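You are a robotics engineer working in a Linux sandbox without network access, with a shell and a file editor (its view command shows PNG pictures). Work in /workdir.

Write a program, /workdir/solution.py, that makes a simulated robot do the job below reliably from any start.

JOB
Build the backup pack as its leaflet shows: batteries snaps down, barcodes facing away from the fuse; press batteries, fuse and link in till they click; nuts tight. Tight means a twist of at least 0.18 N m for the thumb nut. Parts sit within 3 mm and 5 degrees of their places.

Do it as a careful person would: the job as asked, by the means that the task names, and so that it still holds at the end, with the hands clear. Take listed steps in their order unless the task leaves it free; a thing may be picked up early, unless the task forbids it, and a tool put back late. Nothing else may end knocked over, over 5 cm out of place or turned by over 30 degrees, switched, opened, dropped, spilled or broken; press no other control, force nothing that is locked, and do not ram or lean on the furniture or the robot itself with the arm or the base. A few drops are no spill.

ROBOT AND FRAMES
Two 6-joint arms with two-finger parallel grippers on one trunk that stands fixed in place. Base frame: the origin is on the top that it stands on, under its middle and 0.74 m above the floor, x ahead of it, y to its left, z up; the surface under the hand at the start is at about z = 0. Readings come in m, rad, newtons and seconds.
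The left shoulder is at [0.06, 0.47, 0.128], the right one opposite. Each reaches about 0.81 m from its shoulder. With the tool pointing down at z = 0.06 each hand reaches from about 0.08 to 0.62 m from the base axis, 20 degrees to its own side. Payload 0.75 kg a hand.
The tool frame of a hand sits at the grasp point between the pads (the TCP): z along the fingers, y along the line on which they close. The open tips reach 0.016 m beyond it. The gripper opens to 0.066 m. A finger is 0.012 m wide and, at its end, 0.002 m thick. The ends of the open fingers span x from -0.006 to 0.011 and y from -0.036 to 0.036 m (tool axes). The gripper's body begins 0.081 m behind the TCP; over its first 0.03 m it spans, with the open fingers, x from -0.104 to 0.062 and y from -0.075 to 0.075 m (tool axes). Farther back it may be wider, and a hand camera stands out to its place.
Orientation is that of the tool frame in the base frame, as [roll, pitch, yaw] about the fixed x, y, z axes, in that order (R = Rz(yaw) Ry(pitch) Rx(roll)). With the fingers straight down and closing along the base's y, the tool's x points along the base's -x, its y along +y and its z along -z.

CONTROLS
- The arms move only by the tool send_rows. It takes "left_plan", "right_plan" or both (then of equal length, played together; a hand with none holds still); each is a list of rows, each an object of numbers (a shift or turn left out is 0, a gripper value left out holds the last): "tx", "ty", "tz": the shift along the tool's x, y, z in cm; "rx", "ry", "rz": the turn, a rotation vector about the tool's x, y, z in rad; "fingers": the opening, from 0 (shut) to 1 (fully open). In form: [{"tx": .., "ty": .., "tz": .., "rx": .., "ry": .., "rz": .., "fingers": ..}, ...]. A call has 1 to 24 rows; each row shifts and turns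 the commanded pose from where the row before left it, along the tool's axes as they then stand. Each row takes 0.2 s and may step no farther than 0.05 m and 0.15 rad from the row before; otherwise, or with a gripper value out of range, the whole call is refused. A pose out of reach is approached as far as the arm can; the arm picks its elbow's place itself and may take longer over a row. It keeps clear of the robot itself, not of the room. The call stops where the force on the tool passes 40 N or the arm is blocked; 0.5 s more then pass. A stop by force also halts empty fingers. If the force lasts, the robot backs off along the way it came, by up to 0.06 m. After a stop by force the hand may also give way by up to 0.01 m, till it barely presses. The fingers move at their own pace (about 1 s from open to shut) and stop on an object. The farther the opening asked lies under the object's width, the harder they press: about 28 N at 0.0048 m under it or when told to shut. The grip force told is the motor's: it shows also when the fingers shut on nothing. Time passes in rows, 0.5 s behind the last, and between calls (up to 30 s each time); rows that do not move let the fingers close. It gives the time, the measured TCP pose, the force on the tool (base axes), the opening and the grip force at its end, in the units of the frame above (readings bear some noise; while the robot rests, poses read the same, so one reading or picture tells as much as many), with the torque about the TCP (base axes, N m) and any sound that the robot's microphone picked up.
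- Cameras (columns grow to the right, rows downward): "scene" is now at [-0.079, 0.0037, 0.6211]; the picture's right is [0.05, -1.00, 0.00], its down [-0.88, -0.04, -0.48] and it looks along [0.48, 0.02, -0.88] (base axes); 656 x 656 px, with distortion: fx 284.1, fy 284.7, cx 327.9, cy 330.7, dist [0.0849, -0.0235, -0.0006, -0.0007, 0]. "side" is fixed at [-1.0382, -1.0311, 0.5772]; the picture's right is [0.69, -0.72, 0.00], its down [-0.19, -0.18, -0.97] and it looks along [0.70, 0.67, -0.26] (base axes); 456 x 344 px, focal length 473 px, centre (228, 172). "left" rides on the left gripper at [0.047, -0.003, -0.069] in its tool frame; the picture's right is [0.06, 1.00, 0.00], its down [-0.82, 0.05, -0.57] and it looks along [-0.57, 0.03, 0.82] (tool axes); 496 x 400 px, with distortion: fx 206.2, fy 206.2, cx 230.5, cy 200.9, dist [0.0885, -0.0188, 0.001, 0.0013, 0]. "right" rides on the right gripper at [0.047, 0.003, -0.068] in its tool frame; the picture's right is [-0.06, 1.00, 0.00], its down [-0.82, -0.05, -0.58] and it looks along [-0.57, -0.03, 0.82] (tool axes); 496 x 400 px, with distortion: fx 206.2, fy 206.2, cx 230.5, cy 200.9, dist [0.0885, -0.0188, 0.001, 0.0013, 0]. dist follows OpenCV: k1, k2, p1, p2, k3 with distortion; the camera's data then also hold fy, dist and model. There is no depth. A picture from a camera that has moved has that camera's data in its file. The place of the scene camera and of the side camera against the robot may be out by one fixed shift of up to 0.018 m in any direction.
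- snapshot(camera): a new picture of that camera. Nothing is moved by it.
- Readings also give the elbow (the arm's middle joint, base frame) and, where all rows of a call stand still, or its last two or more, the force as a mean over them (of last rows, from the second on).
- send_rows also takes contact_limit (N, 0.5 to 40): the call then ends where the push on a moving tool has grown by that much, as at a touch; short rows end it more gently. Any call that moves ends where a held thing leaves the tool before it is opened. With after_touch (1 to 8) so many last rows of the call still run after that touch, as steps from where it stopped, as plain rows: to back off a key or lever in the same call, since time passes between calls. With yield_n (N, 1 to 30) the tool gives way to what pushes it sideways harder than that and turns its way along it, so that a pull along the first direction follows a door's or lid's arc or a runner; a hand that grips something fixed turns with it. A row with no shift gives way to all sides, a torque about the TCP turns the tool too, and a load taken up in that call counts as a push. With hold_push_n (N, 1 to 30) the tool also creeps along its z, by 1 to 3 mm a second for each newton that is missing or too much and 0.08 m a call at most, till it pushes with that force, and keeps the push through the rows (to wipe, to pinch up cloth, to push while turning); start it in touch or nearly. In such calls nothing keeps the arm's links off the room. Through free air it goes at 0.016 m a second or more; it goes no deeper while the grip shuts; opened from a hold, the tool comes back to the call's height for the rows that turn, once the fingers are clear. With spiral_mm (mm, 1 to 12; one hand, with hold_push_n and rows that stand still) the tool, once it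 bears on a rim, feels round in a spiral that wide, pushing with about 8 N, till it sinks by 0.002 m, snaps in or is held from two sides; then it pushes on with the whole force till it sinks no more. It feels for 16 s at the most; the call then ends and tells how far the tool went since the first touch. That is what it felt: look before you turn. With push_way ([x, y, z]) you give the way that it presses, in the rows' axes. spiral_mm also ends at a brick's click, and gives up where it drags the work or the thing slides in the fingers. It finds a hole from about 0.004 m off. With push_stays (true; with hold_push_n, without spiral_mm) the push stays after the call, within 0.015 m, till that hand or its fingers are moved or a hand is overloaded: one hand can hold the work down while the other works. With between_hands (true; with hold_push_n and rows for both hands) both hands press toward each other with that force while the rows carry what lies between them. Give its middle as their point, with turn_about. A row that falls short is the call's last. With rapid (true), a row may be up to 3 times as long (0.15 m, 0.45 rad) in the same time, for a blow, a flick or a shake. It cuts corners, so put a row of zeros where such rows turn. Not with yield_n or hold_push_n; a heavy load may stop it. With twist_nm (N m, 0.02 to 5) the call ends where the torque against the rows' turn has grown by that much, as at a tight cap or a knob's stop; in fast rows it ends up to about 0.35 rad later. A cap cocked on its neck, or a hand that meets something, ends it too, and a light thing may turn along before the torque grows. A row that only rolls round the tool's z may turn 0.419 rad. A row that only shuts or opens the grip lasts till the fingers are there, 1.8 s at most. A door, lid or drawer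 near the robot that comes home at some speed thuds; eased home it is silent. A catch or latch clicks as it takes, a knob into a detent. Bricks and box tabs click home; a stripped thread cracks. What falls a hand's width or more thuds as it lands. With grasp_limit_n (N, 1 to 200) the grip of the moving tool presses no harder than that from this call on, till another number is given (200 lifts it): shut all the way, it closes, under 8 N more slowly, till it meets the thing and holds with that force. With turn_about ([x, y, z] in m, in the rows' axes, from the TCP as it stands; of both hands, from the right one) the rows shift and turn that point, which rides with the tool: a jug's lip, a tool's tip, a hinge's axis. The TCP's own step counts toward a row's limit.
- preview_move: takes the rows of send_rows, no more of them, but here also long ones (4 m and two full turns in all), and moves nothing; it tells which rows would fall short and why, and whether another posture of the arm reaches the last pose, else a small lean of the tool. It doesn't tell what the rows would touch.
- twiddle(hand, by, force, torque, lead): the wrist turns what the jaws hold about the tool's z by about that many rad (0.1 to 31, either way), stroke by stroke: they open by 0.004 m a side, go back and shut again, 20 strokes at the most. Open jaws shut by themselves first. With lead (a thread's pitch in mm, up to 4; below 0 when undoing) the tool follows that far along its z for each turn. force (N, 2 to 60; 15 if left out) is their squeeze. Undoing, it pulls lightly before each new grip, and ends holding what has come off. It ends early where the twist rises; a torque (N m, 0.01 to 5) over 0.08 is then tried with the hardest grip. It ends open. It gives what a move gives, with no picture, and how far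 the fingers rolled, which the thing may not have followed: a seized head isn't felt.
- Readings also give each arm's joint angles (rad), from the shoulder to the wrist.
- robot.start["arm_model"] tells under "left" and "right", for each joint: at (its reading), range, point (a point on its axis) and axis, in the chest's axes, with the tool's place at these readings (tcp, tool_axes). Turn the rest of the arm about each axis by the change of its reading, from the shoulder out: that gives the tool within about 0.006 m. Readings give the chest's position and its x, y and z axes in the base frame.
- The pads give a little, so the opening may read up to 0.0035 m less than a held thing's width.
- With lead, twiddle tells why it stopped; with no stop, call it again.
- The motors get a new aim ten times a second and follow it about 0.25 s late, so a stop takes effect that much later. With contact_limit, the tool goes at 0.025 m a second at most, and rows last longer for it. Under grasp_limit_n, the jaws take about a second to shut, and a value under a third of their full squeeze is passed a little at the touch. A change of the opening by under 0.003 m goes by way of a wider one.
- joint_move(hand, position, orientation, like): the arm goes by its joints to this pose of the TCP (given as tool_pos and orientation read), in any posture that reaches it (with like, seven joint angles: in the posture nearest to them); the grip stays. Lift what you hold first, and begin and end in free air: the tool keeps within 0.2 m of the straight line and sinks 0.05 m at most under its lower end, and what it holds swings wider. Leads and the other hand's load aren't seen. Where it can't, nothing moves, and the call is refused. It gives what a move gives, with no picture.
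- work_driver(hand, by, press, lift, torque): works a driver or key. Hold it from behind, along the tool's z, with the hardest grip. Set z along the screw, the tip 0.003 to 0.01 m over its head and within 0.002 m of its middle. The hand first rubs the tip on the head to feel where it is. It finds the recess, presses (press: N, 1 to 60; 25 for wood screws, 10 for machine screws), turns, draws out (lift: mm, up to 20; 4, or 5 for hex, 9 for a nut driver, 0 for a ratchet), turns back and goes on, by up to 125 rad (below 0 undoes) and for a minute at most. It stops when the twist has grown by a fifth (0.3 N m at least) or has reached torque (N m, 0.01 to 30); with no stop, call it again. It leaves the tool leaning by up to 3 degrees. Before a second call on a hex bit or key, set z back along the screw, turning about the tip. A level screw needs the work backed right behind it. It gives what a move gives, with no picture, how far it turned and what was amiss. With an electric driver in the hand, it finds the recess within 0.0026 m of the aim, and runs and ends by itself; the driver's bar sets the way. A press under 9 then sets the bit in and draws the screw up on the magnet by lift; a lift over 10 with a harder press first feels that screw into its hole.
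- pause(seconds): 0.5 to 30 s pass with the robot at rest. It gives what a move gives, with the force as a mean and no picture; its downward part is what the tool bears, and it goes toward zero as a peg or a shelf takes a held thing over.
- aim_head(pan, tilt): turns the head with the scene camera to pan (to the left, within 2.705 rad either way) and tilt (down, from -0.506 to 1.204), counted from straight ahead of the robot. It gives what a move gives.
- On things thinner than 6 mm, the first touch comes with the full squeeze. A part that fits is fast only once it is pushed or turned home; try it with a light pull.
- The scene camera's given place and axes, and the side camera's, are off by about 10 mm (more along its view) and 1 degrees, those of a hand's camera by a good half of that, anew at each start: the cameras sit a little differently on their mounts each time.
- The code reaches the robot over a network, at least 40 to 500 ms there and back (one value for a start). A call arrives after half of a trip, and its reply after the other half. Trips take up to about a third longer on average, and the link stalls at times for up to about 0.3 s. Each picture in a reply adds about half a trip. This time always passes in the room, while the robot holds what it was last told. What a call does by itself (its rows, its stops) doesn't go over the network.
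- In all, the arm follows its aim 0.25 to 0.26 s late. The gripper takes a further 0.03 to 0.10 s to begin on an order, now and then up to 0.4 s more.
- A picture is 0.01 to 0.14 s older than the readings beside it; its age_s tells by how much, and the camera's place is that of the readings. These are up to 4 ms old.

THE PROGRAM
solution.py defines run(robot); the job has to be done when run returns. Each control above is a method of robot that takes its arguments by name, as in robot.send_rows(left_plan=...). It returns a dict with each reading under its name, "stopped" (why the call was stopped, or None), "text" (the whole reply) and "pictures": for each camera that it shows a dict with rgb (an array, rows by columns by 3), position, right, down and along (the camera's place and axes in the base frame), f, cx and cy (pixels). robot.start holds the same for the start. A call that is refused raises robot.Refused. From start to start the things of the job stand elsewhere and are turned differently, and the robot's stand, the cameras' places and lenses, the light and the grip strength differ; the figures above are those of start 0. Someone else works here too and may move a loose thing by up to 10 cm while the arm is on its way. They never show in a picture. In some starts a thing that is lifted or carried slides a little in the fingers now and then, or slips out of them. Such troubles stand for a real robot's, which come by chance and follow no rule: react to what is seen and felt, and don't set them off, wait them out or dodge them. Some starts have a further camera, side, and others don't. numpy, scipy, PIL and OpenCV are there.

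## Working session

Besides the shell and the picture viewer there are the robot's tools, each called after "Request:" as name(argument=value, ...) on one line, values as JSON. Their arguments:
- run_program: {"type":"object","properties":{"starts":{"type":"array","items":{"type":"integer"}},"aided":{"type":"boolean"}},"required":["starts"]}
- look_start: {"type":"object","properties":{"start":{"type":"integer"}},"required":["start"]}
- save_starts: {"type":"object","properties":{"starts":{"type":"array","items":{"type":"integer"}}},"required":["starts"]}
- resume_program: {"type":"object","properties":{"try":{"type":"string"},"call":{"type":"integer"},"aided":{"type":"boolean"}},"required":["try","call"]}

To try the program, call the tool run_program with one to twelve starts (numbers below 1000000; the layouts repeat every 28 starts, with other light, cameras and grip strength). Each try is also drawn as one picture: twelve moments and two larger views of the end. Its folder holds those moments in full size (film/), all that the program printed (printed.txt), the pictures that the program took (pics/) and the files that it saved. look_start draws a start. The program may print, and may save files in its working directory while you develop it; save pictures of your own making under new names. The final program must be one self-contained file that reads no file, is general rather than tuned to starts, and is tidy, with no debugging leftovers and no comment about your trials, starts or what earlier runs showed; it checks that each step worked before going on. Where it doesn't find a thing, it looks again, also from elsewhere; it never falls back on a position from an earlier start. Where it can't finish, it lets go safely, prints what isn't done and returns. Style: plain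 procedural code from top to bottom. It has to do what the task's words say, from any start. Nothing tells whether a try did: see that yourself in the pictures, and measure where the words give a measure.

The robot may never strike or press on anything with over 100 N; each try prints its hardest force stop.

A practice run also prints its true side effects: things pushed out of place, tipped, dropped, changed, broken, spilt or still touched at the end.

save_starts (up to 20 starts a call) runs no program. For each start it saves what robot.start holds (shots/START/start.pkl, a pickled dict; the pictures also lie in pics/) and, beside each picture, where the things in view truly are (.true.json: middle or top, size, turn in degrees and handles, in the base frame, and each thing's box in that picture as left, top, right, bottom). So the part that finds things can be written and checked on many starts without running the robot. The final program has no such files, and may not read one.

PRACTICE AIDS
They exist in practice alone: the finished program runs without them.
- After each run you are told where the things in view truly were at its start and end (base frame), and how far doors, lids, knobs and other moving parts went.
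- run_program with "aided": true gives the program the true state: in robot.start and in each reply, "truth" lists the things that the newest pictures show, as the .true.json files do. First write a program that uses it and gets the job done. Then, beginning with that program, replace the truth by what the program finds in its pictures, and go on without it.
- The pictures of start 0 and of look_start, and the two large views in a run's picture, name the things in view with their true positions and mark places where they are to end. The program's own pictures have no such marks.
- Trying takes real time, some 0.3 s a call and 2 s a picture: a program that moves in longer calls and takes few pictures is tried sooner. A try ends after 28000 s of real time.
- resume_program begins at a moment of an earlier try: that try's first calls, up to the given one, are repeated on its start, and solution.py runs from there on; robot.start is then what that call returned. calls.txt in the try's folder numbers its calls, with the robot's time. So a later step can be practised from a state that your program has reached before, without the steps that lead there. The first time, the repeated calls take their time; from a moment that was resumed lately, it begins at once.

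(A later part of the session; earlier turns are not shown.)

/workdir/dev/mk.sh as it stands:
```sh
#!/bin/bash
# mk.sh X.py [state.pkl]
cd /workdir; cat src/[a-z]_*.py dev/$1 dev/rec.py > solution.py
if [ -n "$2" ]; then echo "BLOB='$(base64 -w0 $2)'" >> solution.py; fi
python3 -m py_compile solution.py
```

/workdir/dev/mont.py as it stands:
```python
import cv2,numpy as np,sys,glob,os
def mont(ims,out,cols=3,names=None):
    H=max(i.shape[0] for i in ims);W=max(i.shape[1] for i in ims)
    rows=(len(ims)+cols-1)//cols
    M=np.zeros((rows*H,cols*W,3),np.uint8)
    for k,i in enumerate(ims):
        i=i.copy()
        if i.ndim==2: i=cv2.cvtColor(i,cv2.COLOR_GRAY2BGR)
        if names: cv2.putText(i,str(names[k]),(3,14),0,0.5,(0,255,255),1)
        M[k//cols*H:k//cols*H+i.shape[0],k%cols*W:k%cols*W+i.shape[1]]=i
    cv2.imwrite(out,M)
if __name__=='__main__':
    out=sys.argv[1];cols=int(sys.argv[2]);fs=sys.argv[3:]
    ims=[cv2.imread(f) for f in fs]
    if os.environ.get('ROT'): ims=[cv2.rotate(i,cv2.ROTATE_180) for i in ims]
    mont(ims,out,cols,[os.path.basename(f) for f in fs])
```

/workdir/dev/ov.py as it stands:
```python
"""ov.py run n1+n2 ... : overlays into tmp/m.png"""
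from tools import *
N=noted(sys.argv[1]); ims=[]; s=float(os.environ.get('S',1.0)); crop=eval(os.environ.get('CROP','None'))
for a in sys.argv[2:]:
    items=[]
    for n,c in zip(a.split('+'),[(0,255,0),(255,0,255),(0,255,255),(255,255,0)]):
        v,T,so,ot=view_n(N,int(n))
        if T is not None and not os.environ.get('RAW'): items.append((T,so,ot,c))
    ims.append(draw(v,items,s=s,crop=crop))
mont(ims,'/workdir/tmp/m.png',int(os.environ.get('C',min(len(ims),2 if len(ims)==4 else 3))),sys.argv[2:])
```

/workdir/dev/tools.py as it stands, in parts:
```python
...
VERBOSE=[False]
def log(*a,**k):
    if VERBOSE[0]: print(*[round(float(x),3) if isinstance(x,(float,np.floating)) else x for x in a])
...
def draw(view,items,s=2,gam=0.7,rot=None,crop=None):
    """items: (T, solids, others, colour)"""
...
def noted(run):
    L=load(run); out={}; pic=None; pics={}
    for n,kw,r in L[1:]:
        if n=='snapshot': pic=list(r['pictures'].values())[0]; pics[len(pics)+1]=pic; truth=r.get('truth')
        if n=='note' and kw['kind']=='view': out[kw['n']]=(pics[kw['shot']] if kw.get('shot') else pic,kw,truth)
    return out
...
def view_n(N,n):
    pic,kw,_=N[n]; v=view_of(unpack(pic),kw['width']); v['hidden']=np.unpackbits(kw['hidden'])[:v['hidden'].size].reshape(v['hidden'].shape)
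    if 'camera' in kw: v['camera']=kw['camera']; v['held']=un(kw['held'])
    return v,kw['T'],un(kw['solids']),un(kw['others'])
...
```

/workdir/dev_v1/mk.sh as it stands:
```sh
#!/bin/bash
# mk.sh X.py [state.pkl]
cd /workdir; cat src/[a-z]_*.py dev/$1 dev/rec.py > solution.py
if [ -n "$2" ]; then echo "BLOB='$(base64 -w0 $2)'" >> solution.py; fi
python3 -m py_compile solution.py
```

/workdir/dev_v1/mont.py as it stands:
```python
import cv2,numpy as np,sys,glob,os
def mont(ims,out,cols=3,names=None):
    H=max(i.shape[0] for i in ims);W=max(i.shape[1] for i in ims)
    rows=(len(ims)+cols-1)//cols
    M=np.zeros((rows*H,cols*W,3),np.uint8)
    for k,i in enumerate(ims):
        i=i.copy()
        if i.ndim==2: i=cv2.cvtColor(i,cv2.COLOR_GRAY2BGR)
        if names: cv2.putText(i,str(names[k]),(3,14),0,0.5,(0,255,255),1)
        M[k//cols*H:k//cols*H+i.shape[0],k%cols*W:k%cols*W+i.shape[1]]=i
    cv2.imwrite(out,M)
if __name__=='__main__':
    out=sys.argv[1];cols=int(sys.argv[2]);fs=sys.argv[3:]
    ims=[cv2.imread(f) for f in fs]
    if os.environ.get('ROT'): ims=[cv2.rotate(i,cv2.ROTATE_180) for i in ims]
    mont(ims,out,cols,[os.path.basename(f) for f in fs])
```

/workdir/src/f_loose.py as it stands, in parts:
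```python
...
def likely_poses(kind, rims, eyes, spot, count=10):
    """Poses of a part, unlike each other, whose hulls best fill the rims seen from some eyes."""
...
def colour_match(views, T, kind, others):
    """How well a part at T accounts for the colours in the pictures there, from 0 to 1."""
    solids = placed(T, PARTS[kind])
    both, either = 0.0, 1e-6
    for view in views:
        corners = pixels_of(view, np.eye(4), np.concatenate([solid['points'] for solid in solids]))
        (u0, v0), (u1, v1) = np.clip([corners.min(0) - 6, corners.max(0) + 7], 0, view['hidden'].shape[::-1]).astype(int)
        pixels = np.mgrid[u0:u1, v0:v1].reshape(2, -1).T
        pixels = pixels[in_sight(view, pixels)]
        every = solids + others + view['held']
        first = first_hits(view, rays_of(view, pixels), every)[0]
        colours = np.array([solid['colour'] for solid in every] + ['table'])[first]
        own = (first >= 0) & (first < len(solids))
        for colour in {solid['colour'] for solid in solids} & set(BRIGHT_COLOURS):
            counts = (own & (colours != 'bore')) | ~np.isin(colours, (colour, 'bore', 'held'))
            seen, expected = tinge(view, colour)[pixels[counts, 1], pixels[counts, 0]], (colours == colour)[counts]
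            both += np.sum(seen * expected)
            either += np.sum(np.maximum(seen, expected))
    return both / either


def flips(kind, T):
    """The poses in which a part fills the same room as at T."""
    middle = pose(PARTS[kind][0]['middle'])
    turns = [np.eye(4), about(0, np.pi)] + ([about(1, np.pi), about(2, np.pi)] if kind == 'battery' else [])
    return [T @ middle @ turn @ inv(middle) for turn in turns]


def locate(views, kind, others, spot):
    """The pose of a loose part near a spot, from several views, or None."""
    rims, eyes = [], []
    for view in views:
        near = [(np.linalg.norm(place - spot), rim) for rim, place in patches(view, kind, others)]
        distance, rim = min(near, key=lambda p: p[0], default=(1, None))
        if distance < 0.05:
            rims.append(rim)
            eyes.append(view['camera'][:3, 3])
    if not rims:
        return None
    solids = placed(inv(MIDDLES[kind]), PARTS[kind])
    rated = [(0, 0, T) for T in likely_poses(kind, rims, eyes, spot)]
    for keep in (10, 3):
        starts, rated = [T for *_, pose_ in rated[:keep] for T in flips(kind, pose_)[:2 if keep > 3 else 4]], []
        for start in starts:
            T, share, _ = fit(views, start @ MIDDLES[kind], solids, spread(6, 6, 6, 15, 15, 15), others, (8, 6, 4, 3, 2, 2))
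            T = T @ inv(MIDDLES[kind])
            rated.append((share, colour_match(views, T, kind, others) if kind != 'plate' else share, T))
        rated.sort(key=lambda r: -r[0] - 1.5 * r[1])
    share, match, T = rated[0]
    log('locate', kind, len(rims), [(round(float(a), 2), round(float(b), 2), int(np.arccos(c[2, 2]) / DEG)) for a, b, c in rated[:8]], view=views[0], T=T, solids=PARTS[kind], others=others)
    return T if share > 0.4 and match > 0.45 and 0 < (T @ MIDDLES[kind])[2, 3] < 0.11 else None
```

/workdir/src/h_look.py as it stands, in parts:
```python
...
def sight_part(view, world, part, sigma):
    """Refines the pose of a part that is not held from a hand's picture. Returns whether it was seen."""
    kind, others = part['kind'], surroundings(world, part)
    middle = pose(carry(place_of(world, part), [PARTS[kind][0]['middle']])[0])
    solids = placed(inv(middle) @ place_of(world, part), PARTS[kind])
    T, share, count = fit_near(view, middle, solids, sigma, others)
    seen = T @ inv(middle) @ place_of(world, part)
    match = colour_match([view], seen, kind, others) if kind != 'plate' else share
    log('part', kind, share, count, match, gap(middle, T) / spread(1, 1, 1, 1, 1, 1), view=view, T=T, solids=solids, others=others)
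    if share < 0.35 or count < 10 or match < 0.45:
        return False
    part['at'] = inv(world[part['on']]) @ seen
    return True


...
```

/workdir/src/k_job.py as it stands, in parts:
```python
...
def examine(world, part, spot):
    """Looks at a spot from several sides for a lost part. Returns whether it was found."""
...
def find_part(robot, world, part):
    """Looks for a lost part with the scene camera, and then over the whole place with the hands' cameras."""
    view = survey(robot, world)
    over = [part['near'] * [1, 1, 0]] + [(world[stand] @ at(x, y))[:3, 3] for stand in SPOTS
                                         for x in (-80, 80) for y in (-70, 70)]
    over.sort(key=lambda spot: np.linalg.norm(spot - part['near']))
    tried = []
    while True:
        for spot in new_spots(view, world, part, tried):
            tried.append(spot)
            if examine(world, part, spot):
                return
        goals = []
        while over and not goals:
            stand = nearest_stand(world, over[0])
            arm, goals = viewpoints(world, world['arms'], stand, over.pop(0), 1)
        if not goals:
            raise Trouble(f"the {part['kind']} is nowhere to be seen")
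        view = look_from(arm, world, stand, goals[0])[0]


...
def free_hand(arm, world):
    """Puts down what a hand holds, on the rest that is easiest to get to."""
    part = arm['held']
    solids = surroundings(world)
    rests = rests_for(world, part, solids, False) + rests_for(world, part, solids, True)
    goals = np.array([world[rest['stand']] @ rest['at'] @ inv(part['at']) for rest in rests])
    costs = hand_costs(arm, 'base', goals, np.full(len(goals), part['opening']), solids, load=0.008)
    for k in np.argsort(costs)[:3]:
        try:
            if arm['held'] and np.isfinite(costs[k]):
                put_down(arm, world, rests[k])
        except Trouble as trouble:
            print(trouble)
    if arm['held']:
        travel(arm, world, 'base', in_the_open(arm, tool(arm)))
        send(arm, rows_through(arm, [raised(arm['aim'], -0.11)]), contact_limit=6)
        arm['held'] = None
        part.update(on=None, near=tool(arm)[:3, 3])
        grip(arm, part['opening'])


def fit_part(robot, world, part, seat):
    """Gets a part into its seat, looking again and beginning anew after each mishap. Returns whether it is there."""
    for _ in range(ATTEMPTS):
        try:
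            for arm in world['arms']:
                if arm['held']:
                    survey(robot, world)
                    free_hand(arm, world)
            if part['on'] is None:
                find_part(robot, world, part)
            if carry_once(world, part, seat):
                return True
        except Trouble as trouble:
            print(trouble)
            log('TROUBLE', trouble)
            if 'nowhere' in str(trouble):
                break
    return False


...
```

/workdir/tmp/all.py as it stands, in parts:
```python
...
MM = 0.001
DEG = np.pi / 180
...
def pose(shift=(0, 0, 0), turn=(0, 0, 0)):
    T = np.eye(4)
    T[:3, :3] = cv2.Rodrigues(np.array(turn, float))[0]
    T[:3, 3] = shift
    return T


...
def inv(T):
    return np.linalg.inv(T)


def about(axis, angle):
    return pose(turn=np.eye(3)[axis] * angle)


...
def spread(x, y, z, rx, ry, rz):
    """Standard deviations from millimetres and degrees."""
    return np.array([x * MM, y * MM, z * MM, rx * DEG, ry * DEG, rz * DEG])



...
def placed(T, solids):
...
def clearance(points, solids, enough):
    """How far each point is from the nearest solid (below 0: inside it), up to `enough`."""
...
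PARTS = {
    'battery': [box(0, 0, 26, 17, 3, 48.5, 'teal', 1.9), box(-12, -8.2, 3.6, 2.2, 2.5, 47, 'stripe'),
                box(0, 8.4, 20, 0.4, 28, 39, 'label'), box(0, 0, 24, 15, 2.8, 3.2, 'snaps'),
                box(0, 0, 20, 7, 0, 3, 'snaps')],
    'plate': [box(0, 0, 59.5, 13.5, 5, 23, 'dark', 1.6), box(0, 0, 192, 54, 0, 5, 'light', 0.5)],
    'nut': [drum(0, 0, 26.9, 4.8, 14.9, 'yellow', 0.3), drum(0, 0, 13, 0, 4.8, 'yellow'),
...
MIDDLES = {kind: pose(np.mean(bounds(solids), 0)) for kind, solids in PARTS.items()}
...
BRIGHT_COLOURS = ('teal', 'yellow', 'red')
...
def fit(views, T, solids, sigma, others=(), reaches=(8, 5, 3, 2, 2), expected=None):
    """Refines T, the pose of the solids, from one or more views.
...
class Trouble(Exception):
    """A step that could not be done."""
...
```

```bash
cd /workdir; grep -n "slipped\|locate\|FOUND\|spots\|\[07[0-9]\]\|\[08[0-3]\]" runs/027_start12/log.txt | cut -c1-330 | head -30; cd dev; python3 ov.py 27_12 78 79 80 81 82; cat f1.py | head -40; cat f2.py | head -40
```

```text
150: 136  242.1 [070] part battery 0.999 47 0.919 [-0.1   0.   -0.   -0.09 -0.01 -0.  ]
155: 139  249.8 [071] sight parts board 0.844 348 [-0.25  2.91  0.49  0.65  0.39 -0.49] unlike 0.081
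156: 139  249.8 [072] part plate 0.973 286 0.973 [ 0.   -0.04  0.02  0.04 -0.15 -0.02]
160: 143  256.9  TROUBLE the plate has slipped out of the fingers
162: 148  262.9 [073] stand base 0.853 [174.5   31.39  -2.75] -88.226
163: 148  262.9 [074] stand battery board 0.99 [156.11 315.78  -4.29] -88.728
164: 148  262.9 [075] stand parts board 0.696 [ 127.16 -223.     -1.84] -85.089
165: 148  262.9 [076] stand leaflet 0.78 [299.74  41.28   4.88] -90.43
166: 148  262.9 [077] spots [array([316.,  67.,  25.]), array([310.,  34.,  25.]), array([219.,  79.,  25.]), array([221.,  34.,  25.]), array([222., -11.,  25.]), array([177., -14.,  25.]), array([ 163., -218.,   25.]), array([96.,  3., 25.]), array([  93., -249.,   25.])]
167: 151  273.9 [078] sight parts board 0.552 141 [ 1.1  -0.46 -0.34 -0.08  0.45  0.53] unlike 0.344
168: 153  279.1 [079] sight parts board 0.529 139 [-1.17 -0.66 -0.32  0.04  0.19 -0.2 ] unlike 0.225
169: 155  285.0 [080] sight parts board 0.611 189 [-0.59  0.92  0.14  0.23  0.21 -0.04] unlike 0.03
170: 157  290.5 [081] sight parts board 0.558 161 [-0.23 -0.79  0.28 -0.27 -0.19 -0.07] unlike 0.16
171: 157  290.5 [082] locate plate 4 [(0.97, 0.97, 179), (0.97, 0.97, 179), (0.97, 0.97, 179), (0.42, 0.42, 5), (0.42, 0.42, 5), (0.42, 0.42, 4)]
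172: 157  290.5  FOUND plate parts board [ 161.12 -216.82   10.69] [-0.01  0.   -1.  ] TRUE [0.155, -0.228, 0.028] yaw -85.0 tilt 0 foot 16
174: 159  298.3 [083] stand base 0.852 [174.43  31.4   -2.57] -88.235
178: 159  298.3 [087] spots [array([318.,  67.,  25.]), array([310.,  34.,  25.]), array([219.,  79.,  25.]), array([221.,  34.,  25.]), array([222., -11.,  25.]), array([177., -14.,  25.]), array([ 163., -218.,   25.]), array([96., -7., 25.]), array([  94., -249.,   25.])]
183: 168  325.4 [092] locate plate 4 [(0.94, 0.94, 179), (0.94, 0.94, 179), (0.94, 0.94, 179), (0.42, 0.42, 2), (0.42, 0.42, 2), (0.42, 0.42, 3)]
184: 168  325.4  FOUND plate parts board [ 161.08 -216.86   10.47] [-0.01  0.   -1.  ] TRUE [0.155, -0.228, 0.028] yaw -85.0 tilt 0 foot 16
190: 170  333.0 [097] spots [array([316.,  67.,  25.]), array([310.,  34.,  25.]), array([219.,  79.,  25.]), array([221.,  34.,  25.]), array([222., -11.,  25.]), array([177., -14.,  25.]), array([ 163., -218.,   25.]), array([96., -7., 25.]), array([  93., -249.,   25.])]
195: 179  360.5 [102] locate plate 4 [(0.93, 0.93, 178), (0.93, 0.93, 178), (0.93, 0.93, 178), (0.41, 0.41, 1), (0.41, 0.41, 1), (0.4, 0.4, 1)]
196: 179  360.5  FOUND plate parts board [ 161.07 -216.84   10.31] [-0.02  0.   -1.  ] TRUE [0.155, -0.228, 0.028] yaw -85.0 tilt 0 foot 16
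202: 181  368.2 [107] spots [array([318.,  67.,  25.]), array([310.,  34.,  25.]), array([219.,  79.,  25.]), array([221.,  34.,  25.]), array([222., -11.,  25.]), array([177., -14.,  25.]), array([ 163., -218.,   25.]), array([96.,  3., 25.]), array([  93., -249.,   25.])]
207: 190  396.5 [112] locate plate 4 [(0.94, 0.94, 179), (0.94, 0.94, 178), (0.94, 0.94, 178), (0.4, 0.4, 3), (0.4, 0.4, 3), (0.4, 0.4, 5)]
208: 190  396.5  FOUND plate parts board [ 161.04 -216.85   10.34] [-0.02  0.   -1.  ] TRUE [0.155, -0.228, 0.028] yaw -85.0 tilt 0 foot 16
214: 192  404.6 [117] spots [array([316.,  67.,  25.]), array([310.,  34.,  25.]), array([219.,  79.,  25.]), array([221.,  34.,  25.]), array([222., -11.,  25.]), array([177., -14.,  25.]), array([ 163., -218.,   25.]), array([96., -7., 25.]), array([  94., -249.,   25.])]
219: 201  432.6 [122] locate plate 4 [(0.93, 0.93, 178), (0.93, 0.93, 178), (0.93, 0.93, 178), (0.42, 0.42, 0), (0.42, 0.42, 0), (0.42, 0.42, 1)]
220: 201  432.6  FOUND plate parts board [ 161.06 -216.84   10.24] [-0.02  0.   -1.  ] TRUE [0.155, -0.228, 0.028] yaw -85.0 tilt 0 foot 16
226: 203  441.5 [127] spots [array([317.,  67.,  25.]), array([310.,  34.,  25.]), array([219.,  79.,  25.]), array([221.,  34.,  25.]), array([222., -11.,  25.]), array([177., -14.,  25.]), array([ 163., -218.,   25.]), array([96., -7., 25.]), array([  94., -249.,   25.])]
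231: 212  469.7 [132] locate plate 4 [(0.94, 0.94, 179), (0.94, 0.94, 179), (0.94, 0.94, 179), (0.41, 0.41, 0), (0.41, 0.41, 0), (0.4, 0.4, 1)]
from tools import *
exec(src('a','b','d'))
from scipy.optimize import least_squares
def mount(h):
    s=1 if h=='left' else -1
    R=np.array([[0.06*s,-0.817,-0.574],[0.998,0.049*s,0.0345*s],[0,-0.575,0.818]])
    T=np.eye(4);T[:3,:3]=Rot.from_matrix(R).as_matrix();T[:3,3]=[0.047,-0.003*s,-0.0685];return T
# manual clicks (turned picture, x1.5) in run 5_5: far edge top, tip far, tip near, lower edge end; left finger / right finger
def px(u,v): return np.array([495-u/1.5+.17,399-v/1.5+.17])
V=[v for v in views('5_5') if v[0]=='fingers']
cl={0:([(222,30),(314,327),(308,357),(70,272)],[(678,30),(524,339),(529,370),(740,330)]),
    2:([(1052,30),(1109,330),(1105,359),(890,270)],[(1322,30),(1213,337),(1216,366),(1460,306)]),
    3:([(350,450),(390,750),(387,780),(210,695)],[(522,450),(443,755),(446,785),(680,717)])}
for k,(a,b) in cl.items():
    view=view_of(V[k][2]);w=V[k][3]['left_grip_width'];M=mount('left')
    for pts,sg in((a,1),(b,-1)):
        o=[]
        for u,v in pts:
            r=M[:3,:3]@rays_of(view,px(u%744,v%420))[0]
            t=(sg*w/2-M[1,3])/r[1]; o.append((M[:3,3]+t*r)*1000)
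        print(w,sg,np.round(o,1).tolist())
def lines(P):
    return [(np.array([P[0],0,16]),np.array([P[2],P[3],-45])),(np.array([P[1],P[6],16]),np.array([P[4],P[5],-30]))]
def res(X):
    M=mount('left')@pose(X[7:10]*MM,X[10:13]*DEG);o=[]
    for k,(a,b) in cl.items():
        w=V[k][3]['left_grip_width']*1000
        for pts,sg in((a,1),(b,-1)):
            L=lines(X); f=lambda p:(p+[0,w/2,0])*[1,sg,1]*MM
            P=[px(u%744,v%420) for u,v in pts]
            o+=list(project(view,carry(inv(M),f(L[0][0])))-P[1])+list(project(view,carry(inv(M),f(L[1][0])))-P[2])
            for l,p in ((L[0],P[0]),(L[1],P[3])):
                n=unit(np.cross(carry(inv(M),f(l[0])),carry(inv(M),f(l[1])))); o.append(206*n@rays_of(view,p)[0])
    return np.r_[o,X[7:10]/5,X[10:13]/0.6]
r=least_squares(res,[-1,5,-10,0,20,15,0.3,0,0,0,0,0,0]);print(r.x,r.fun.round(1))
from tools import *
exec(src('a','b','d'))
from scipy.optimize import least_squares
def mount(h):
    s=1 if h=='left' else -1
    R=np.array([[0.06*s,-0.817,-0.574],[0.998,0.049*s,0.0345*s],[0,-0.575,0.818]])
    T=np.eye(4);T[:3,:3]=Rot.from_matrix(R).as_matrix();T[:3,3]=[0.047,-0.003*s,-0.0685];return T
def marks_of(P,w):
    segs=[((P[0],P[7],16),(P[2],P[3],-45),(-1,0,0),0.04,0.97,40),((P[1],P[6],16),(P[4],P[5],-30),(1,0,1),0.04,0.9,40),((P[0],P[7],16),(P[1],P[8],16),(0,0,1),0.2,0.8,10)]
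    pts=[];al=[];ou=[]
    for sg in(1,-1):
        for a,b,o,t0,t1,n in segs:
            a=(np.array(a)*MM+[0,w/2,0])*[1,sg,1];b=(np.array(b)*MM+[0,w/2,0])*[1,sg,1]
            t=np.linspace(t0,t1,n)[:,None];pts.append(a+t*(b-a));al.append(np.tile(unit(b-a),(n,1)));ou.append(np.tile(np.array(o,float),(n,1)))
    pts=np.concatenate(pts)
    return dict(points=pts,along=np.concatenate(al),out=np.concatenate(ou),colour=np.array(['dark']*len(pts)))
G=[]
for i in range(28):
    s=pickle.load(open(f'../shots/{i}/start.pkl','rb'))
    for h in('left','right'):
        vs=[view_of(s['pictures'][h],s[h+'_grip_width'])]
        if i in(4,5): vs=[view_of(v[2],v[3][h+'_grip_width']) for v in views(f'5_{i}') if v[0]=='fingers' and v[1]==h and v[3][h+'_grip_width']>0.01]
        G.append([h,vs,None])
P=np.array([-1.11,8.93,-23.2,6.19,16.0,27.0,0.02,0,0])
sig=spread(4,4,4,.6,.6,.6)
def fitm(g,P,reaches):
    h,vs,T=g;T0=inv(mount(h))
    for reach in reaches:
        E=[]
        for v in vs:
            m=marks_of(P,v['width']);J,mi,tr=edge_equations(v,T,m,reach);px,n=in_picture(v,T,m);E.append((J,mi,tr*in_sight(v,px)))
        J,mi,tr=[np.concatenate(x) for x in zip(*E)]
        st=solve_step(J,mi,tr,reach,gap(T,T0),sig);T=T@pose(st[:3],st[3:])
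    return T,np.mean((np.abs(mi)<1)&(tr>0.2))
for g in G:
    best=[]
    for d in [(0,0,0),(5,0,0),(-5,0,0),(0,5,0),(0,-5,0)]:
        g[2]=inv(mount(g[0]))@at(*d);best.append(fitm(g,P,(25,18,12,8,5,3,2)))
    g[2]=max(best,key=lambda b:b[1])[0]
for it in range(6):
```

View /workdir/tmp/m.png

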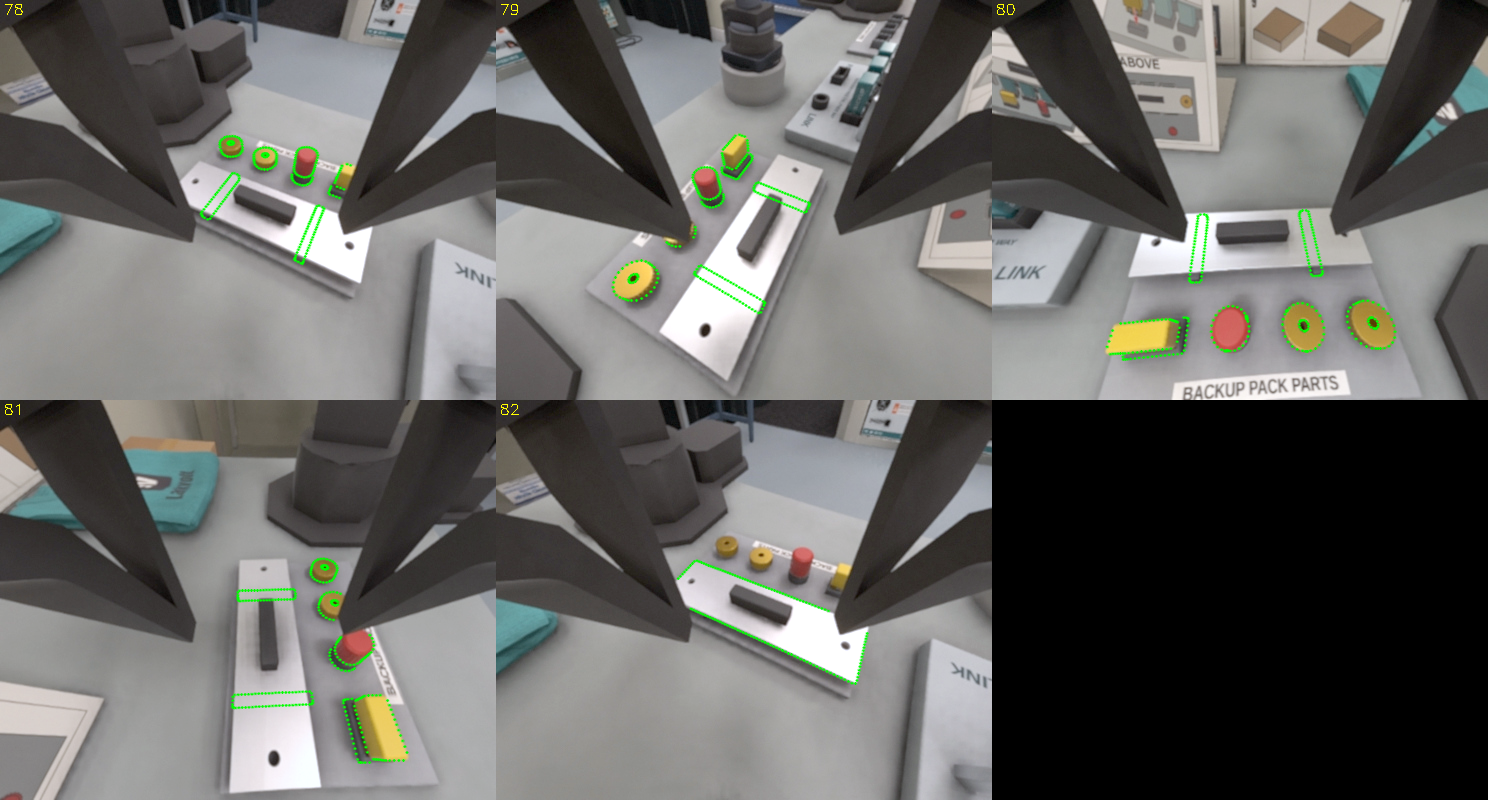

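```bash
cd /workdir; python3 - <<'E'
import re
p='src/f_loose.py'; s=open(p).read()
old=s[s.index("        for colour in {solid['colour'] for solid in solids} & set(BRIGHT_COLOURS):"):s.index("            seen, expected = tinge")]
new='''        for colour in {solid['colour'] for solid in solids} & {'dark', *BRIGHT_COLOURS}:
            beside = ~np.isin(colours, (colour, 'bore', 'held')) & (colour != 'dark')
            counts = (own & (colours != 'bore')) | beside
'''
s=s.replace(old,new)
old=s[s.index("def flips(kind, T):"):s.index("def locate(")]
new='''def flips(kind, T):
    """The poses in which a part, or the plate's handle, fills much the same room as at T."""
    middle = pose(PARTS[kind][0]['middle'])
    turns = [np.eye(4), about(0, np.pi)] + ([about(1, np.pi), about(2, np.pi)] if kind == 'battery' else [])
    if kind == 'plate':
        turns = [about(0, np.arctan2(-T[2, 1], T[2, 2]) + roll * DEG) for roll in (0, 15, -15, 35, -35)]
        turns = [np.eye(4)] * int(T[2, 2] > 0.4) + turns
    return [T @ middle @ turn @ inv(middle) for turn in turns]


def sunk(kind, T, others):
    """How deep a part at T would be in the table or in the things round it. Sockets and bores leave room."""
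    body = placed(T, PARTS[kind][:2])
    points = np.concatenate([solid['points'] for solid in body] + [[solid['middle'] for solid in body]])
    firm = [solid for solid in others if solid['colour'] not in ('dark', 'steel')]
    return -min(clearance(points, firm, 0.001).min(), points[:, 2].min(), 0)


'''
s=s.replace(old,new)
old=s[s.index("    rated = [(0, 0, T) for T in likely_poses"):]
new='''    poses = likely_poses(kind, rims, eyes, spot)
    for keep, ways in ((10, 2), (3, 6)):
        rated = []
        for start in [T for guess in poses[:keep] for T in flips(kind, guess)[:ways]]:
            T, share, _ = fit(views, start @ MIDDLES[kind], solids, spread(6, 6, 6, 15, 15, 15), others, (8, 6, 4, 3, 2, 2))
            T = T @ inv(MIDDLES[kind])
            rated.append((share, colour_match(views, T, kind, others), max(sunk(kind, T, others) - 0.002, 0), T))
        rated.sort(key=lambda r: -r[0] - 1.5 * r[1] + 60 * r[2])
        poses = [T for *_, T in rated]
    share, match, depth, T = rated[0]
    log('locate', kind, len(rims), [(round(float(a), 2), round(float(b), 2), round(d * 1000), int(np.arccos(c[2, 2]) / DEG)) for a, b, d, c in rated[:8]], view=views[0], T=T, solids=PARTS[kind], others=others)
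    return T if share > 0.4 and match > 0.45 and depth < 0.005 and (T @ MIDDLES[kind])[2, 3] < 0.11 else None
'''
s=s.replace(old,new)
open(p,'w').write(s)
E
cat > dev/l1.py <<'E'
"""l1.py run kind n_locate nviews : redo a locate offline"""
from tools import *
VERBOSE[0]=True
N=noted(sys.argv[1]); kind=sys.argv[2]
for n in map(int,sys.argv[3:]):
    ks=[k for k in range(n-4,n) if N[k][1]['what'][0]=='sight']
    views=[]
    for k in ks:
        v,T,so,_=view_n(N,k)
        # camera as after the fix
        kw=N[k][1]
        views.append((v,T,so))
    v0,T0,_,others=view_n(N,n)
    # recover pivot from the first view: camera_after = pivot inv(T) camera_before
    out=[]
    for v,T,so in views:
        g=N[ks[len(out)]][1]['what'][4]*spread(1,1,1,1,1,1)
        pivot=T@inv(pose(g[:3],g[3:]))
        v['camera']=pivot@inv(T)@v['camera']; out.append(v)
    spot=(T0@MIDDLES[kind])[:3,3]*[1,1,0]+[0,0,.025]
    t=time.time(); T=locate(out,kind,others,spot); print(time.time()-t, None if T is None else ((T@MIDDLES[kind])[:3,3]/MM,T[:3,2]))
    if T is not None: mont([draw(v,[(T,PARTS[kind],others,(0,255,0))],s=1) for v in out],'/workdir/tmp/m.png',2,[str(k) for k in ks])
E
cd dev; python3 l1.py 27_12 plate 82 92 102; grep -n "locate" ../runs/02[5-9]_*/log.txt | grep -v plate | cut -c1-200
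```

```text
locate plate 4 [(0.92, 0.74, 0, 0), (0.92, 0.74, 0, 0), (0.92, 0.74, 0, 0), (0.91, 0.74, 0, 0), (0.91, 0.74, 0, 0), (0.91, 0.74, 0, 0), (0.91, 0.74, 0, 0), (0.91, 0.74, 0, 0)]
14.479819297790527 (array([ 161.17, -216.8 ,   28.04]), array([ 0.01, -0.  ,  1.  ]))
locate plate 4 [(0.92, 0.74, 0, 0), (0.92, 0.74, 0, 0), (0.92, 0.74, 0, 0), (0.91, 0.74, 0, 0), (0.91, 0.74, 0, 0), (0.91, 0.74, 0, 0), (0.91, 0.74, 0, 0), (0.91, 0.74, 0, 0)]
12.965590715408325 (array([ 161.17, -216.85,   27.95]), array([ 0.01, -0.  ,  1.  ]))
locate plate 4 [(0.9, 0.74, 0, 0), (0.9, 0.74, 0, 0), (0.9, 0.74, 0, 0), (0.9, 0.74, 0, 0), (0.9, 0.74, 0, 0), (0.9, 0.74, 0, 0), (0.9, 0.74, 0, 0), (0.9, 0.74, 0, 0)]
15.571392059326172 (array([ 161.22, -216.83,   27.87]), array([ 0.01, -0.  ,  1.  ]))
../runs/027_start20/log.txt:81:  82  153.0 [044] locate battery 4 [(0.92, 0.86, 0), (0.92, 0.86, 0), (0.92, 0.86, 0), (0.89, 0.79, 0), (0.89, 0.79, 0), (0.89, 0.79, 0), (0.79, 0.4, 179), (0.79, 0.4, 1
../runs/027_start26/log.txt:40:  47   87.3 [028] locate battery 4 [(0.91, 0.83, 61), (0.91, 0.83, 61), (0.91, 0.83, 61), (0.88, 0.81, 61), (0.88, 0.81, 61), (0.88, 0.81, 61), (0.84, 0.72, 118), (0.84,
```

```bash
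cd /workdir/dev; python3 l1.py 27_20 battery 44; python3 l1.py 27_26 battery 28; cat > l2.py <<'E'
from tools import *
for f in sorted(glob.glob('/workdir/runs/02[0-9]_start*/log.pkl')):
    r=f.split('/')[-2].replace('start','')
    try: N=noted(r)
    except Exception as e: continue
    o=[]
    for n,(pic,kw,tr) in N.items():
        if kw['what'][:2]==('part','plate'):
            v,T,so,ot=view_n(N,n)
            P=T@inv(pose(PARTS['plate'][0]['middle']))
            # solids are given in a frame with the world's axes
            A=np.c_[PARTS['plate'][0]['points'],np.ones(8)]; B=so[0]['points']
            M=np.eye(4); M[:3]=np.linalg.lstsq(A,B,rcond=None)[0].T
            o.append((round(kw['what'][2],2),round(float(colour_match([v],T@M,'plate',ot)),2)))
    if o: print(r,[(float(a),b) for a,b in o])
E
python3 l2.py
```

```text
locate battery 4 [(0.9, 0.85, 0, 0), (0.9, 0.85, 0, 0), (0.9, 0.85, 0, 0), (0.87, 0.78, 0, 0), (0.87, 0.78, 0, 0), (0.87, 0.78, 0, 0), (0.77, 0.39, 0, 179), (0.77, 0.39, 0, 179)]
4.2290074825286865 (array([180.46, 242.26,  32.34]), array([0.01, 0.  , 1.  ]))
locate battery 4 [(0.89, 0.83, 0, 61), (0.88, 0.83, 0, 61), (0.89, 0.83, 0, 61), (0.86, 0.81, 0, 60), (0.86, 0.81, 0, 60), (0.86, 0.81, 0, 60), (0.85, 0.71, 0, 119), (0.85, 0.71, 0, 119)]
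4.886528730392456 (array([199.33, 286.29,  31.91]), array([-0.1 ,  0.87,  0.48]))Traceback (most recent call last):
  File "/workdir/dev/l2.py", line 14, in <module>
    o.append((round(kw['what'][2],2),round(float(colour_match([v],T@M,'plate',ot)),2)))
                                                 ~~~~~~~~~~~~^^^^^^^^^^^^^^^^^^^^
  File "/workdir/tmp/all.py", line 586, in colour_match
    first = first_hits(view, rays_of(view, pixels), every)[0]
            ~~~~~~~~~~^^^^^^^^^^^^^^^^^^^^^^^^^^^^^^^^^^^^
  File "/workdir/tmp/all.py", line 508, in first_hits
    depths = np.c_[ray_depths(solids, view['camera'][:3, 3], rays), np.full(len(rays), 9.0)]
                   ~~~~~~~~~~^^^^^^^^^^^^^^^^^^^^^^^^^^^^^^^^^^^^^
  File "/workdir/tmp/all.py", line 129, in ray_depths
    ways = np.array([solid['middle'] for solid in solids]) - eye
                     ~~~~~^^^^^^^^^^
KeyError: 'middle'
```

```bash
cd /workdir/dev; sed -i "s/02\[0-9\]_start/02[3-9]_start/" l2.py; python3 - <<'E'
s=open('l2.py').read()
s=s.replace("            o.append((round(kw['what'][2],2),round(float(colour_match([v],T@M,'plate',ot)),2)))","            try: o.append((round(kw['what'][2],2),round(float(colour_match([v],T@M,'plate',ot)),2)))\n            except KeyError: pass")
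open('l2.py','w').write(s)
E
python3 l2.py; ls ../runs
```

```text
025_0 [(0.88, 0.84), (0.84, 0.91)]
027_11 [(0.91, 0.86), (0.91, 0.86), (0.85, 0.84)]
027_12 [(0.97, 0.83)]
027_20 [(0.89, 0.84), (0.82, 0.84)]
027_26 [(0.9, 0.84), (0.93, 0.85), (0.83, 0.86)]
003_start0
004_start0
005_start4
005_start5
006_start4
007_start4
007_start5
008_start4
009_start4
010_start4
011_start20
012_start4
013_start20
014_start4
015_start11
015_start4
016_start11
017_start11
018_start11
019_start11
020_start1
020_start12
020_start19
020_start2
020_start26
020_start27
020_start5
020_start7
021_start0
022_start0
023_start0
023_start26
024_start0
024_start26
025_start0
025_start26
026_start0
027_start11
027_start12
027_start20
027_start26
028_start11
029_start20
```

```bash
cd /workdir; python3 - <<'E'
def sub(p,a,b):
    s=open(p).read(); assert s.count(a)==1,(p,a,s.count(a)); open(p,'w').write(s.replace(a,b))
sub('src/h_look.py',"colour_match([view], seen, kind, others) if kind != 'plate' else share","colour_match([view], seen, kind, others)")
k='src/k_job.py'
sub(k,'''    """Looks for a lost part with the scene camera, and then over the whole place with the hands' cameras."""''','''    """Looks for a lost part with the scene camera, then all over with the hands' cameras. Returns whether found."""''')
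sub(k,'''            if examine(world, part, spot):
                return
''','''            if examine(world, part, spot):
                return True
''')
sub(k,'''            raise Trouble(f"the {part['kind']} is nowhere to be seen")
''','''            print(f"the {part['kind']} is nowhere to be seen")
            return False
''')
sub(k,'''            if part['on'] is None:
                find_part(robot, world, part)
''','''            if part['on'] is None and not find_part(robot, world, part):
                break
''')
sub(k,'''        except Trouble as trouble:
            print(trouble)
            log('TROUBLE', trouble)
            if 'nowhere' in str(trouble):
                break
''','''        except (Trouble, robot.Refused) as trouble:
            print(trouble)
            log('TROUBLE', trouble)
''')
E
dev/mk.sh none.py
```

```text
(no output)
```

Request:
run_program(starts=[12,19,7,5], aided=true)

```text
start 12: the program ran to its end; ended at 702 s after 370 calls; force stops 0; side effects: none; picture: runs/030_start12/film.png
truly, at the start (base frame, m): backup pack base middle [0.171, 0.019, 0.043], turned -89.0 degrees; clamp plate middle [0.154, -0.23, 0.028], turned -86.0 degrees; backup battery middle [0.191, 0.365, 0.032], turned -89.0 degrees; backup battery middle [0.191, 0.305, 0.032], turned 91.0 degrees; backup battery middle [0.192, 0.245, 0.032], turned -89.0 degrees; backup battery middle [0.136, 0.364, 0.032], turned 91.0 degrees; backup battery middle [0.136, 0.304, 0.032], turned -89.0 degrees; backup battery middle [0.137, 0.244, 0.032], turned -89.0 degrees; thumb nut middle [0.091, -0.265, 0.016], turned 94.0 degrees; thumb nut middle [0.095, -0.312, 0.016], turned 94.0 degrees; fuse carrier middle [0.084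, -0.165, 0.025], turned -86.0 degrees; link plug middle [0.088, -0.217, 0.027], turned 94.0 degrees; teal t-shirt middle [0.365, -0.481, 0.011], its own corners (two of the hem, then the upper outer ends) [[0.485, -0.457, 0.013], [0.483, -0.522, 0.009], [0.397, -0.551, 0.009], [0.398, -0.408, 0.011]], the middle of its top edge [0.49, -0.478, 0.008], 28% lying open; box leaflet middle [0.621, -0.412, 0.133], turned -90.0 degrees; battery board middle [0.156, 0.305, 0.011], turned -89.0 degrees; yellow t-shirt middle [0.315, 0.519, 0.011], its own corners (two of the hem, then the upper outer ends) [[0.435, 0.543, 0.013], [0.433, 0.478, 0.009], [0.347, 0.449, 0.009], [0.348, 0.592, 0.011]], the middle of its top edge [0.44, 0.522, 0.008], 27% lying open
truly, at the end (base frame, m): backup pack base middle [0.171, 0.019, 0.043], turned -89.0 degrees; clamp plate middle [0.191, 0.019, 0.081], turned -89.0 degrees; backup battery middle [0.212, 0.064, 0.045], turned -89.0 degrees; backup battery middle [0.212, 0.02, 0.045], turned -89.0 degrees; backup battery middle [0.214, -0.024, 0.045], turned -88.0 degrees; backup battery middle [0.17, 0.063, 0.045], turned -90.0 degrees; backup battery middle [0.171, 0.019, 0.045], turned -88.0 degrees; backup battery middle [0.171, -0.025, 0.046], turned -89.0 degrees; thumb nut middle [0.193, -0.062, 0.082], turned -34.0 degrees; thumb nut middle [0.19, 0.102, 0.082], turned -170.0 degrees; fuse carrier middle [0.122, 0.058, 0.038], turned -88.0 degrees; link plug middle [0.123, -0.022, 0.04], turned 91.0 degrees; battery board middle [0.156, 0.305, 0.011], turned -89.0 degrees; clamp board middle [0.121, -0.233, 0.009], turned -86.0 degrees; teal t-shirt middle [0.365, -0.481, 0.011], its own corners (two of the hem, then the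 upper outer ends) [[0.485, -0.457, 0.013], [0.483, -0.522, 0.009], [0.397, -0.551, 0.009], [0.398, -0.408, 0.011]], the middle of its top edge [0.49, -0.478, 0.008], 28% lying open; yellow t-shirt middle [0.315, 0.519, 0.011], its own corners (two of the hem, then the upper outer ends) [[0.435, 0.543, 0.013], [0.433, 0.478, 0.009], [0.347, 0.449, 0.009], [0.348, 0.592, 0.011]], the middle of its top edge [0.44, 0.522, 0.008], 27% lying open
The backup pack is built.

start 19: the program ran to its end; ended at 744 s after 375 calls; force stops 0; side effects: none; picture: runs/030_start19/film.png
truly, at the start (base frame, m): backup pack base middle [0.204, -0.025, 0.043], turned -89.0 degrees; clamp plate middle [0.194, -0.253, 0.028], turned -93.0 degrees; backup battery middle [0.188, 0.363, 0.032], turned -86.0 degrees; backup battery middle [0.192, 0.303, 0.032], turned 94.0 degrees; backup battery middle [0.197, 0.243, 0.032], turned -86.0 degrees; backup battery middle [0.133, 0.358, 0.032], turned 94.0 degrees; backup battery middle [0.138, 0.299, 0.032], turned -86.0 degrees; backup battery middle [0.142, 0.239, 0.032], turned -86.0 degrees; thumb nut middle [0.128, -0.28, 0.016], turned 87.0 degrees; thumb nut middle [0.125, -0.327, 0.016], turned 87.0 degrees; fuse carrier middle [0.133, -0.18, 0.025], turned -93.0 degrees; link plug middle [0.13, -0.232, 0.027], turned 87.0 degrees; backup pack leaflet middle [0.401, 0.03, 0.133], turned -89.0 degrees; battery board middle [0.158, 0.3, 0.011], turned -86.0 degrees; yellow t-shirt middle [0.315, 0.519, 0.011], its own corners (two of the hem, then the upper outer ends) [[0.435, 0.543, 0.013], [0.433, 0.478, 0.009], [0.347, 0.449, 0.009], [0.348, 0.592, 0.011]], the middle of its top edge [0.44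, 0.522, 0.008], 27% lying open; clamp board middle [0.161, -0.251, 0.009], turned -93.0 degrees
truly, at the end (base frame, m): backup pack base middle [0.204, -0.025, 0.043], turned -89.0 degrees; clamp plate middle [0.224, -0.026, 0.081], turned -88.0 degrees; backup battery middle [0.244, 0.02, 0.045], turned -89.0 degrees; backup battery middle [0.245, -0.024, 0.045], turned -89.0 degrees; backup battery middle [0.246, -0.069, 0.045], turned -89.0 degrees; backup battery middle [0.202, 0.019, 0.045], turned -89.0 degrees; backup battery middle [0.203, -0.025, 0.045], turned -89.0 degrees; backup battery middle [0.204, -0.069, 0.045], turned -89.0 degrees; thumb nut middle [0.226, -0.107, 0.082], turned -26.0 degrees; thumb nut middle [0.222, 0.057, 0.082], turned -165.0 degrees; fuse carrier middle [0.154, 0.014, 0.038], turned -89.0 degrees; link plug middle [0.156, -0.066, 0.039], turned 91.0 degrees; battery board middle [0.157, 0.3, 0.011], turned -86.0 degrees; clamp board middle [0.161, -0.251, 0.009], turned -93.0 degrees; yellow t-shirt middle [0.315, 0.519, 0.011], its own corners (two of the hem, then the upper outer ends) [[0.435, 0.543, 0.013], [0.433, 0.478, 0.009], [0.347, 0.449, 0.009], [0.348, 0.592, 0.011]], the middle of its top edge [0.44, 0.522, 0.008], 27% lying open; teal t-shirt middle [0.365, -0.481, 0.011], its own corners (two of the hem, then the upper outer ends) [[0.485, -0.457, 0.013], [0.483, -0.522, 0.009], [0.397, -0.551, 0.009], [0.398, -0.408, 0.011]], the middle of its top edge [0.49, -0.478, 0.008], 28% lying open
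The backup pack is built.

start 7: the program ran to its end; ended at 691 s after 408 calls; force stops 0; side effects: none; picture: runs/030_start7/film.png
truly, at the start (base frame, m): backup pack base middle [0.15, -0.015, 0.043], turned -91.0 degrees; clamp plate middle [0.154, -0.251, 0.028], turned -93.0 degrees; backup battery middle [0.196, 0.356, 0.032], turned -94.0 degrees; backup battery middle [0.191, 0.296, 0.032], turned 86.0 degrees; backup battery middle [0.187, 0.236, 0.032], turned -94.0 degrees; backup battery middle [0.141, 0.36, 0.032], turned 86.0 degrees; backup battery middle [0.136, 0.3, 0.032], turned -94.0 degrees; backup battery middle [0.132, 0.241, 0.032], turned -94.0 degrees; thumb nut middle [0.088, -0.277, 0.016], turned 87.0 degrees; thumb nut middle [0.085, -0.324, 0.016], turned 87.0 degrees; fuse carrier middle [0.093, -0.177, 0.025], turned -93.0 degrees; link plug middle [0.09, -0.229, 0.027], turned 87.0 degrees; backup pack leaflet middle [0.395, 0.125, 0.133], turned -91.0 degrees; yellow t-shirt middle [0.315, 0.52, 0.011], its own corners (two of the hem, then the upper outer ends) [[0.435, 0.543, 0.013], [0.433, 0.478, 0.009], [0.347, 0.449, 0.009], [0.348, 0.592, 0.011]], the middle of its top edge [0.44, 0.522, 0.008], 27% lying open; battery board middle [0.156, 0.299, 0.011], turned -94.0 degrees; clamp board middle [0.121, -0.249, 0.009], turned -93.0 degrees
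truly, at the end (base frame, m): backup pack base middle [0.149, -0.017, 0.043], turned -91.0 degrees; clamp plate middle [0.169, -0.017, 0.081], turned -91.0 degrees; backup battery middle [0.191, 0.027, 0.045], turned -91.0 degrees; backup battery middle [0.191, -0.017, 0.045], turned -91.0 degrees; backup battery middle [0.19, -0.061, 0.045], turned -91.0 degrees; backup battery middle [0.149, 0.027, 0.045], turned -91.0 degrees; backup battery middle [0.149, -0.017, 0.045], turned -91.0 degrees; backup battery middle [0.148, -0.061, 0.045], turned -91.0 degrees; thumb nut middle [0.168, -0.099, 0.082], turned -27.0 degrees; thumb nut middle [0.171, 0.065, 0.082], turned -29.0 degrees; fuse carrier middle [0.101, 0.024, 0.038], turned -90.0 degrees; link plug middle [0.1, -0.056, 0.039], turned 90.0 degrees; battery board middle [0.156, 0.3, 0.011], turned -94.0 degrees; clamp board middle [0.121, -0.249, 0.009], turned -93.0 degrees; yellow t-shirt middle [0.315, 0.52, 0.011], its own corners (two of the hem, then the upper outer ends) [[0.435, 0.543, 0.013], [0.433, 0.478, 0.009], [0.347, 0.449, 0.009], [0.348, 0.592, 0.011]], the middle of its top edge [0.44, 0.522, 0.008], 27% lying open; teal t-shirt middle [0.366, -0.48, 0.011], its own corners (two of the hem, then the upper outer ends) [[0.485, -0.457, 0.013], [0.483, -0.522, 0.009], [0.397, -0.551, 0.009], [0.398, -0.408, 0.011]], the middle of its top edge [0.491, -0.478, 0.008], 28% lying open
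the battery has not clicked
The backup pack is built.

start 5: the program ran to its end; ended at 595 s after 350 calls; force stops 0; side effects: none; picture: runs/030_start5/film.png
truly, at the start (base frame, m): backup pack base middle [0.159, -0.006, 0.043], turned -73.0 degrees; clamp plate middle [0.185, -0.252, 0.028], turned -95.0 degrees; backup battery middle [0.189, 0.351, 0.032], turned -86.0 degrees; backup battery middle [0.193, 0.291, 0.032], turned 94.0 degrees; backup battery middle [0.197, 0.232, 0.032], turned -86.0 degrees; backup battery middle [0.135, 0.348, 0.032], turned 94.0 degrees; backup battery middle [0.138, 0.288, 0.032], turned -86.0 degrees; backup battery middle [0.142, 0.228, 0.032], turned -86.0 degrees; thumb nut middle [0.118, -0.276, 0.016], turned 85.0 degrees; thumb nut middle [0.114, -0.323, 0.016], turned 85.0 degrees; fuse carrier middle [0.126, -0.177, 0.025], turned -95.0 degrees; link plug middle [0.122, -0.229, 0.027], turned 85.0 degrees; backup pack leaflet middle [0.389, 0.022, 0.133], turned -86.0 degrees; yellow t-shirt middle [0.315, 0.519, 0.011], its own corners (two of the hem, then the upper outer ends) [[0.435, 0.543, 0.013], [0.433, 0.478, 0.009], [0.347, 0.449, 0.009], [0.348, 0.592, 0.011]], the middle of its top edge [0.44, 0.522, 0.008], 27% lying open; vacuum head leaflet middle [0.621, 0.02, 0.133], turned -90.0 degrees; battery board middle [0.158, 0.289, 0.011], turned -86.0 degrees
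truly, at the end (base frame, m): backup pack base middle [0.159, -0.006, 0.043], turned -73.0 degrees; clamp plate middle [0.178, 0.0, 0.081], turned -73.0 degrees; backup battery middle [0.186, 0.048, 0.045], turned -73.0 degrees; backup battery middle [0.198, 0.006, 0.045], turned -74.0 degrees; backup battery middle [0.211, -0.036, 0.045], turned -73.0 degrees; backup battery middle [0.145, 0.036, 0.045], turned -74.0 degrees; backup battery middle [0.158, -0.006, 0.045], turned -73.0 degrees; backup battery middle [0.171, -0.048, 0.045], turned -74.0 degrees; thumb nut middle [0.202, -0.078, 0.082], turned -23.0 degrees; thumb nut middle [0.154, 0.079, 0.082], turned 112.0 degrees; fuse carrier middle [0.1, 0.018, 0.038], turned -73.0 degrees; link plug middle [0.123, -0.058, 0.039], turned 107.0 degrees; battery board middle [0.158, 0.289, 0.011], turned -86.0 degrees; clamp board middle [0.152, -0.249, 0.009], turned -95.0 degrees; teal t-shirt middle [0.365, -0.481, 0.011], its own corners (two of the hem, then the upper outer ends) [[0.485, -0.457, 0.013], [0.483, -0.522, 0.009], [0.397, -0.551, 0.009], [0.398, -0.408, 0.011]], the middle of its top edge [0.49, -0.478, 0.008], 28% lying open; yellow t-shirt middle [0.315, 0.519, 0.011], its own corners (two of the hem, then the upper outer ends) [[0.435, 0.543, 0.013], [0.433, 0.478, 0.009], [0.347, 0.449, 0.009], [0.348, 0.592, 0.011]], the middle of its top edge [0.44, 0.522, 0.008], 27% lying open
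The backup pack is built.
```

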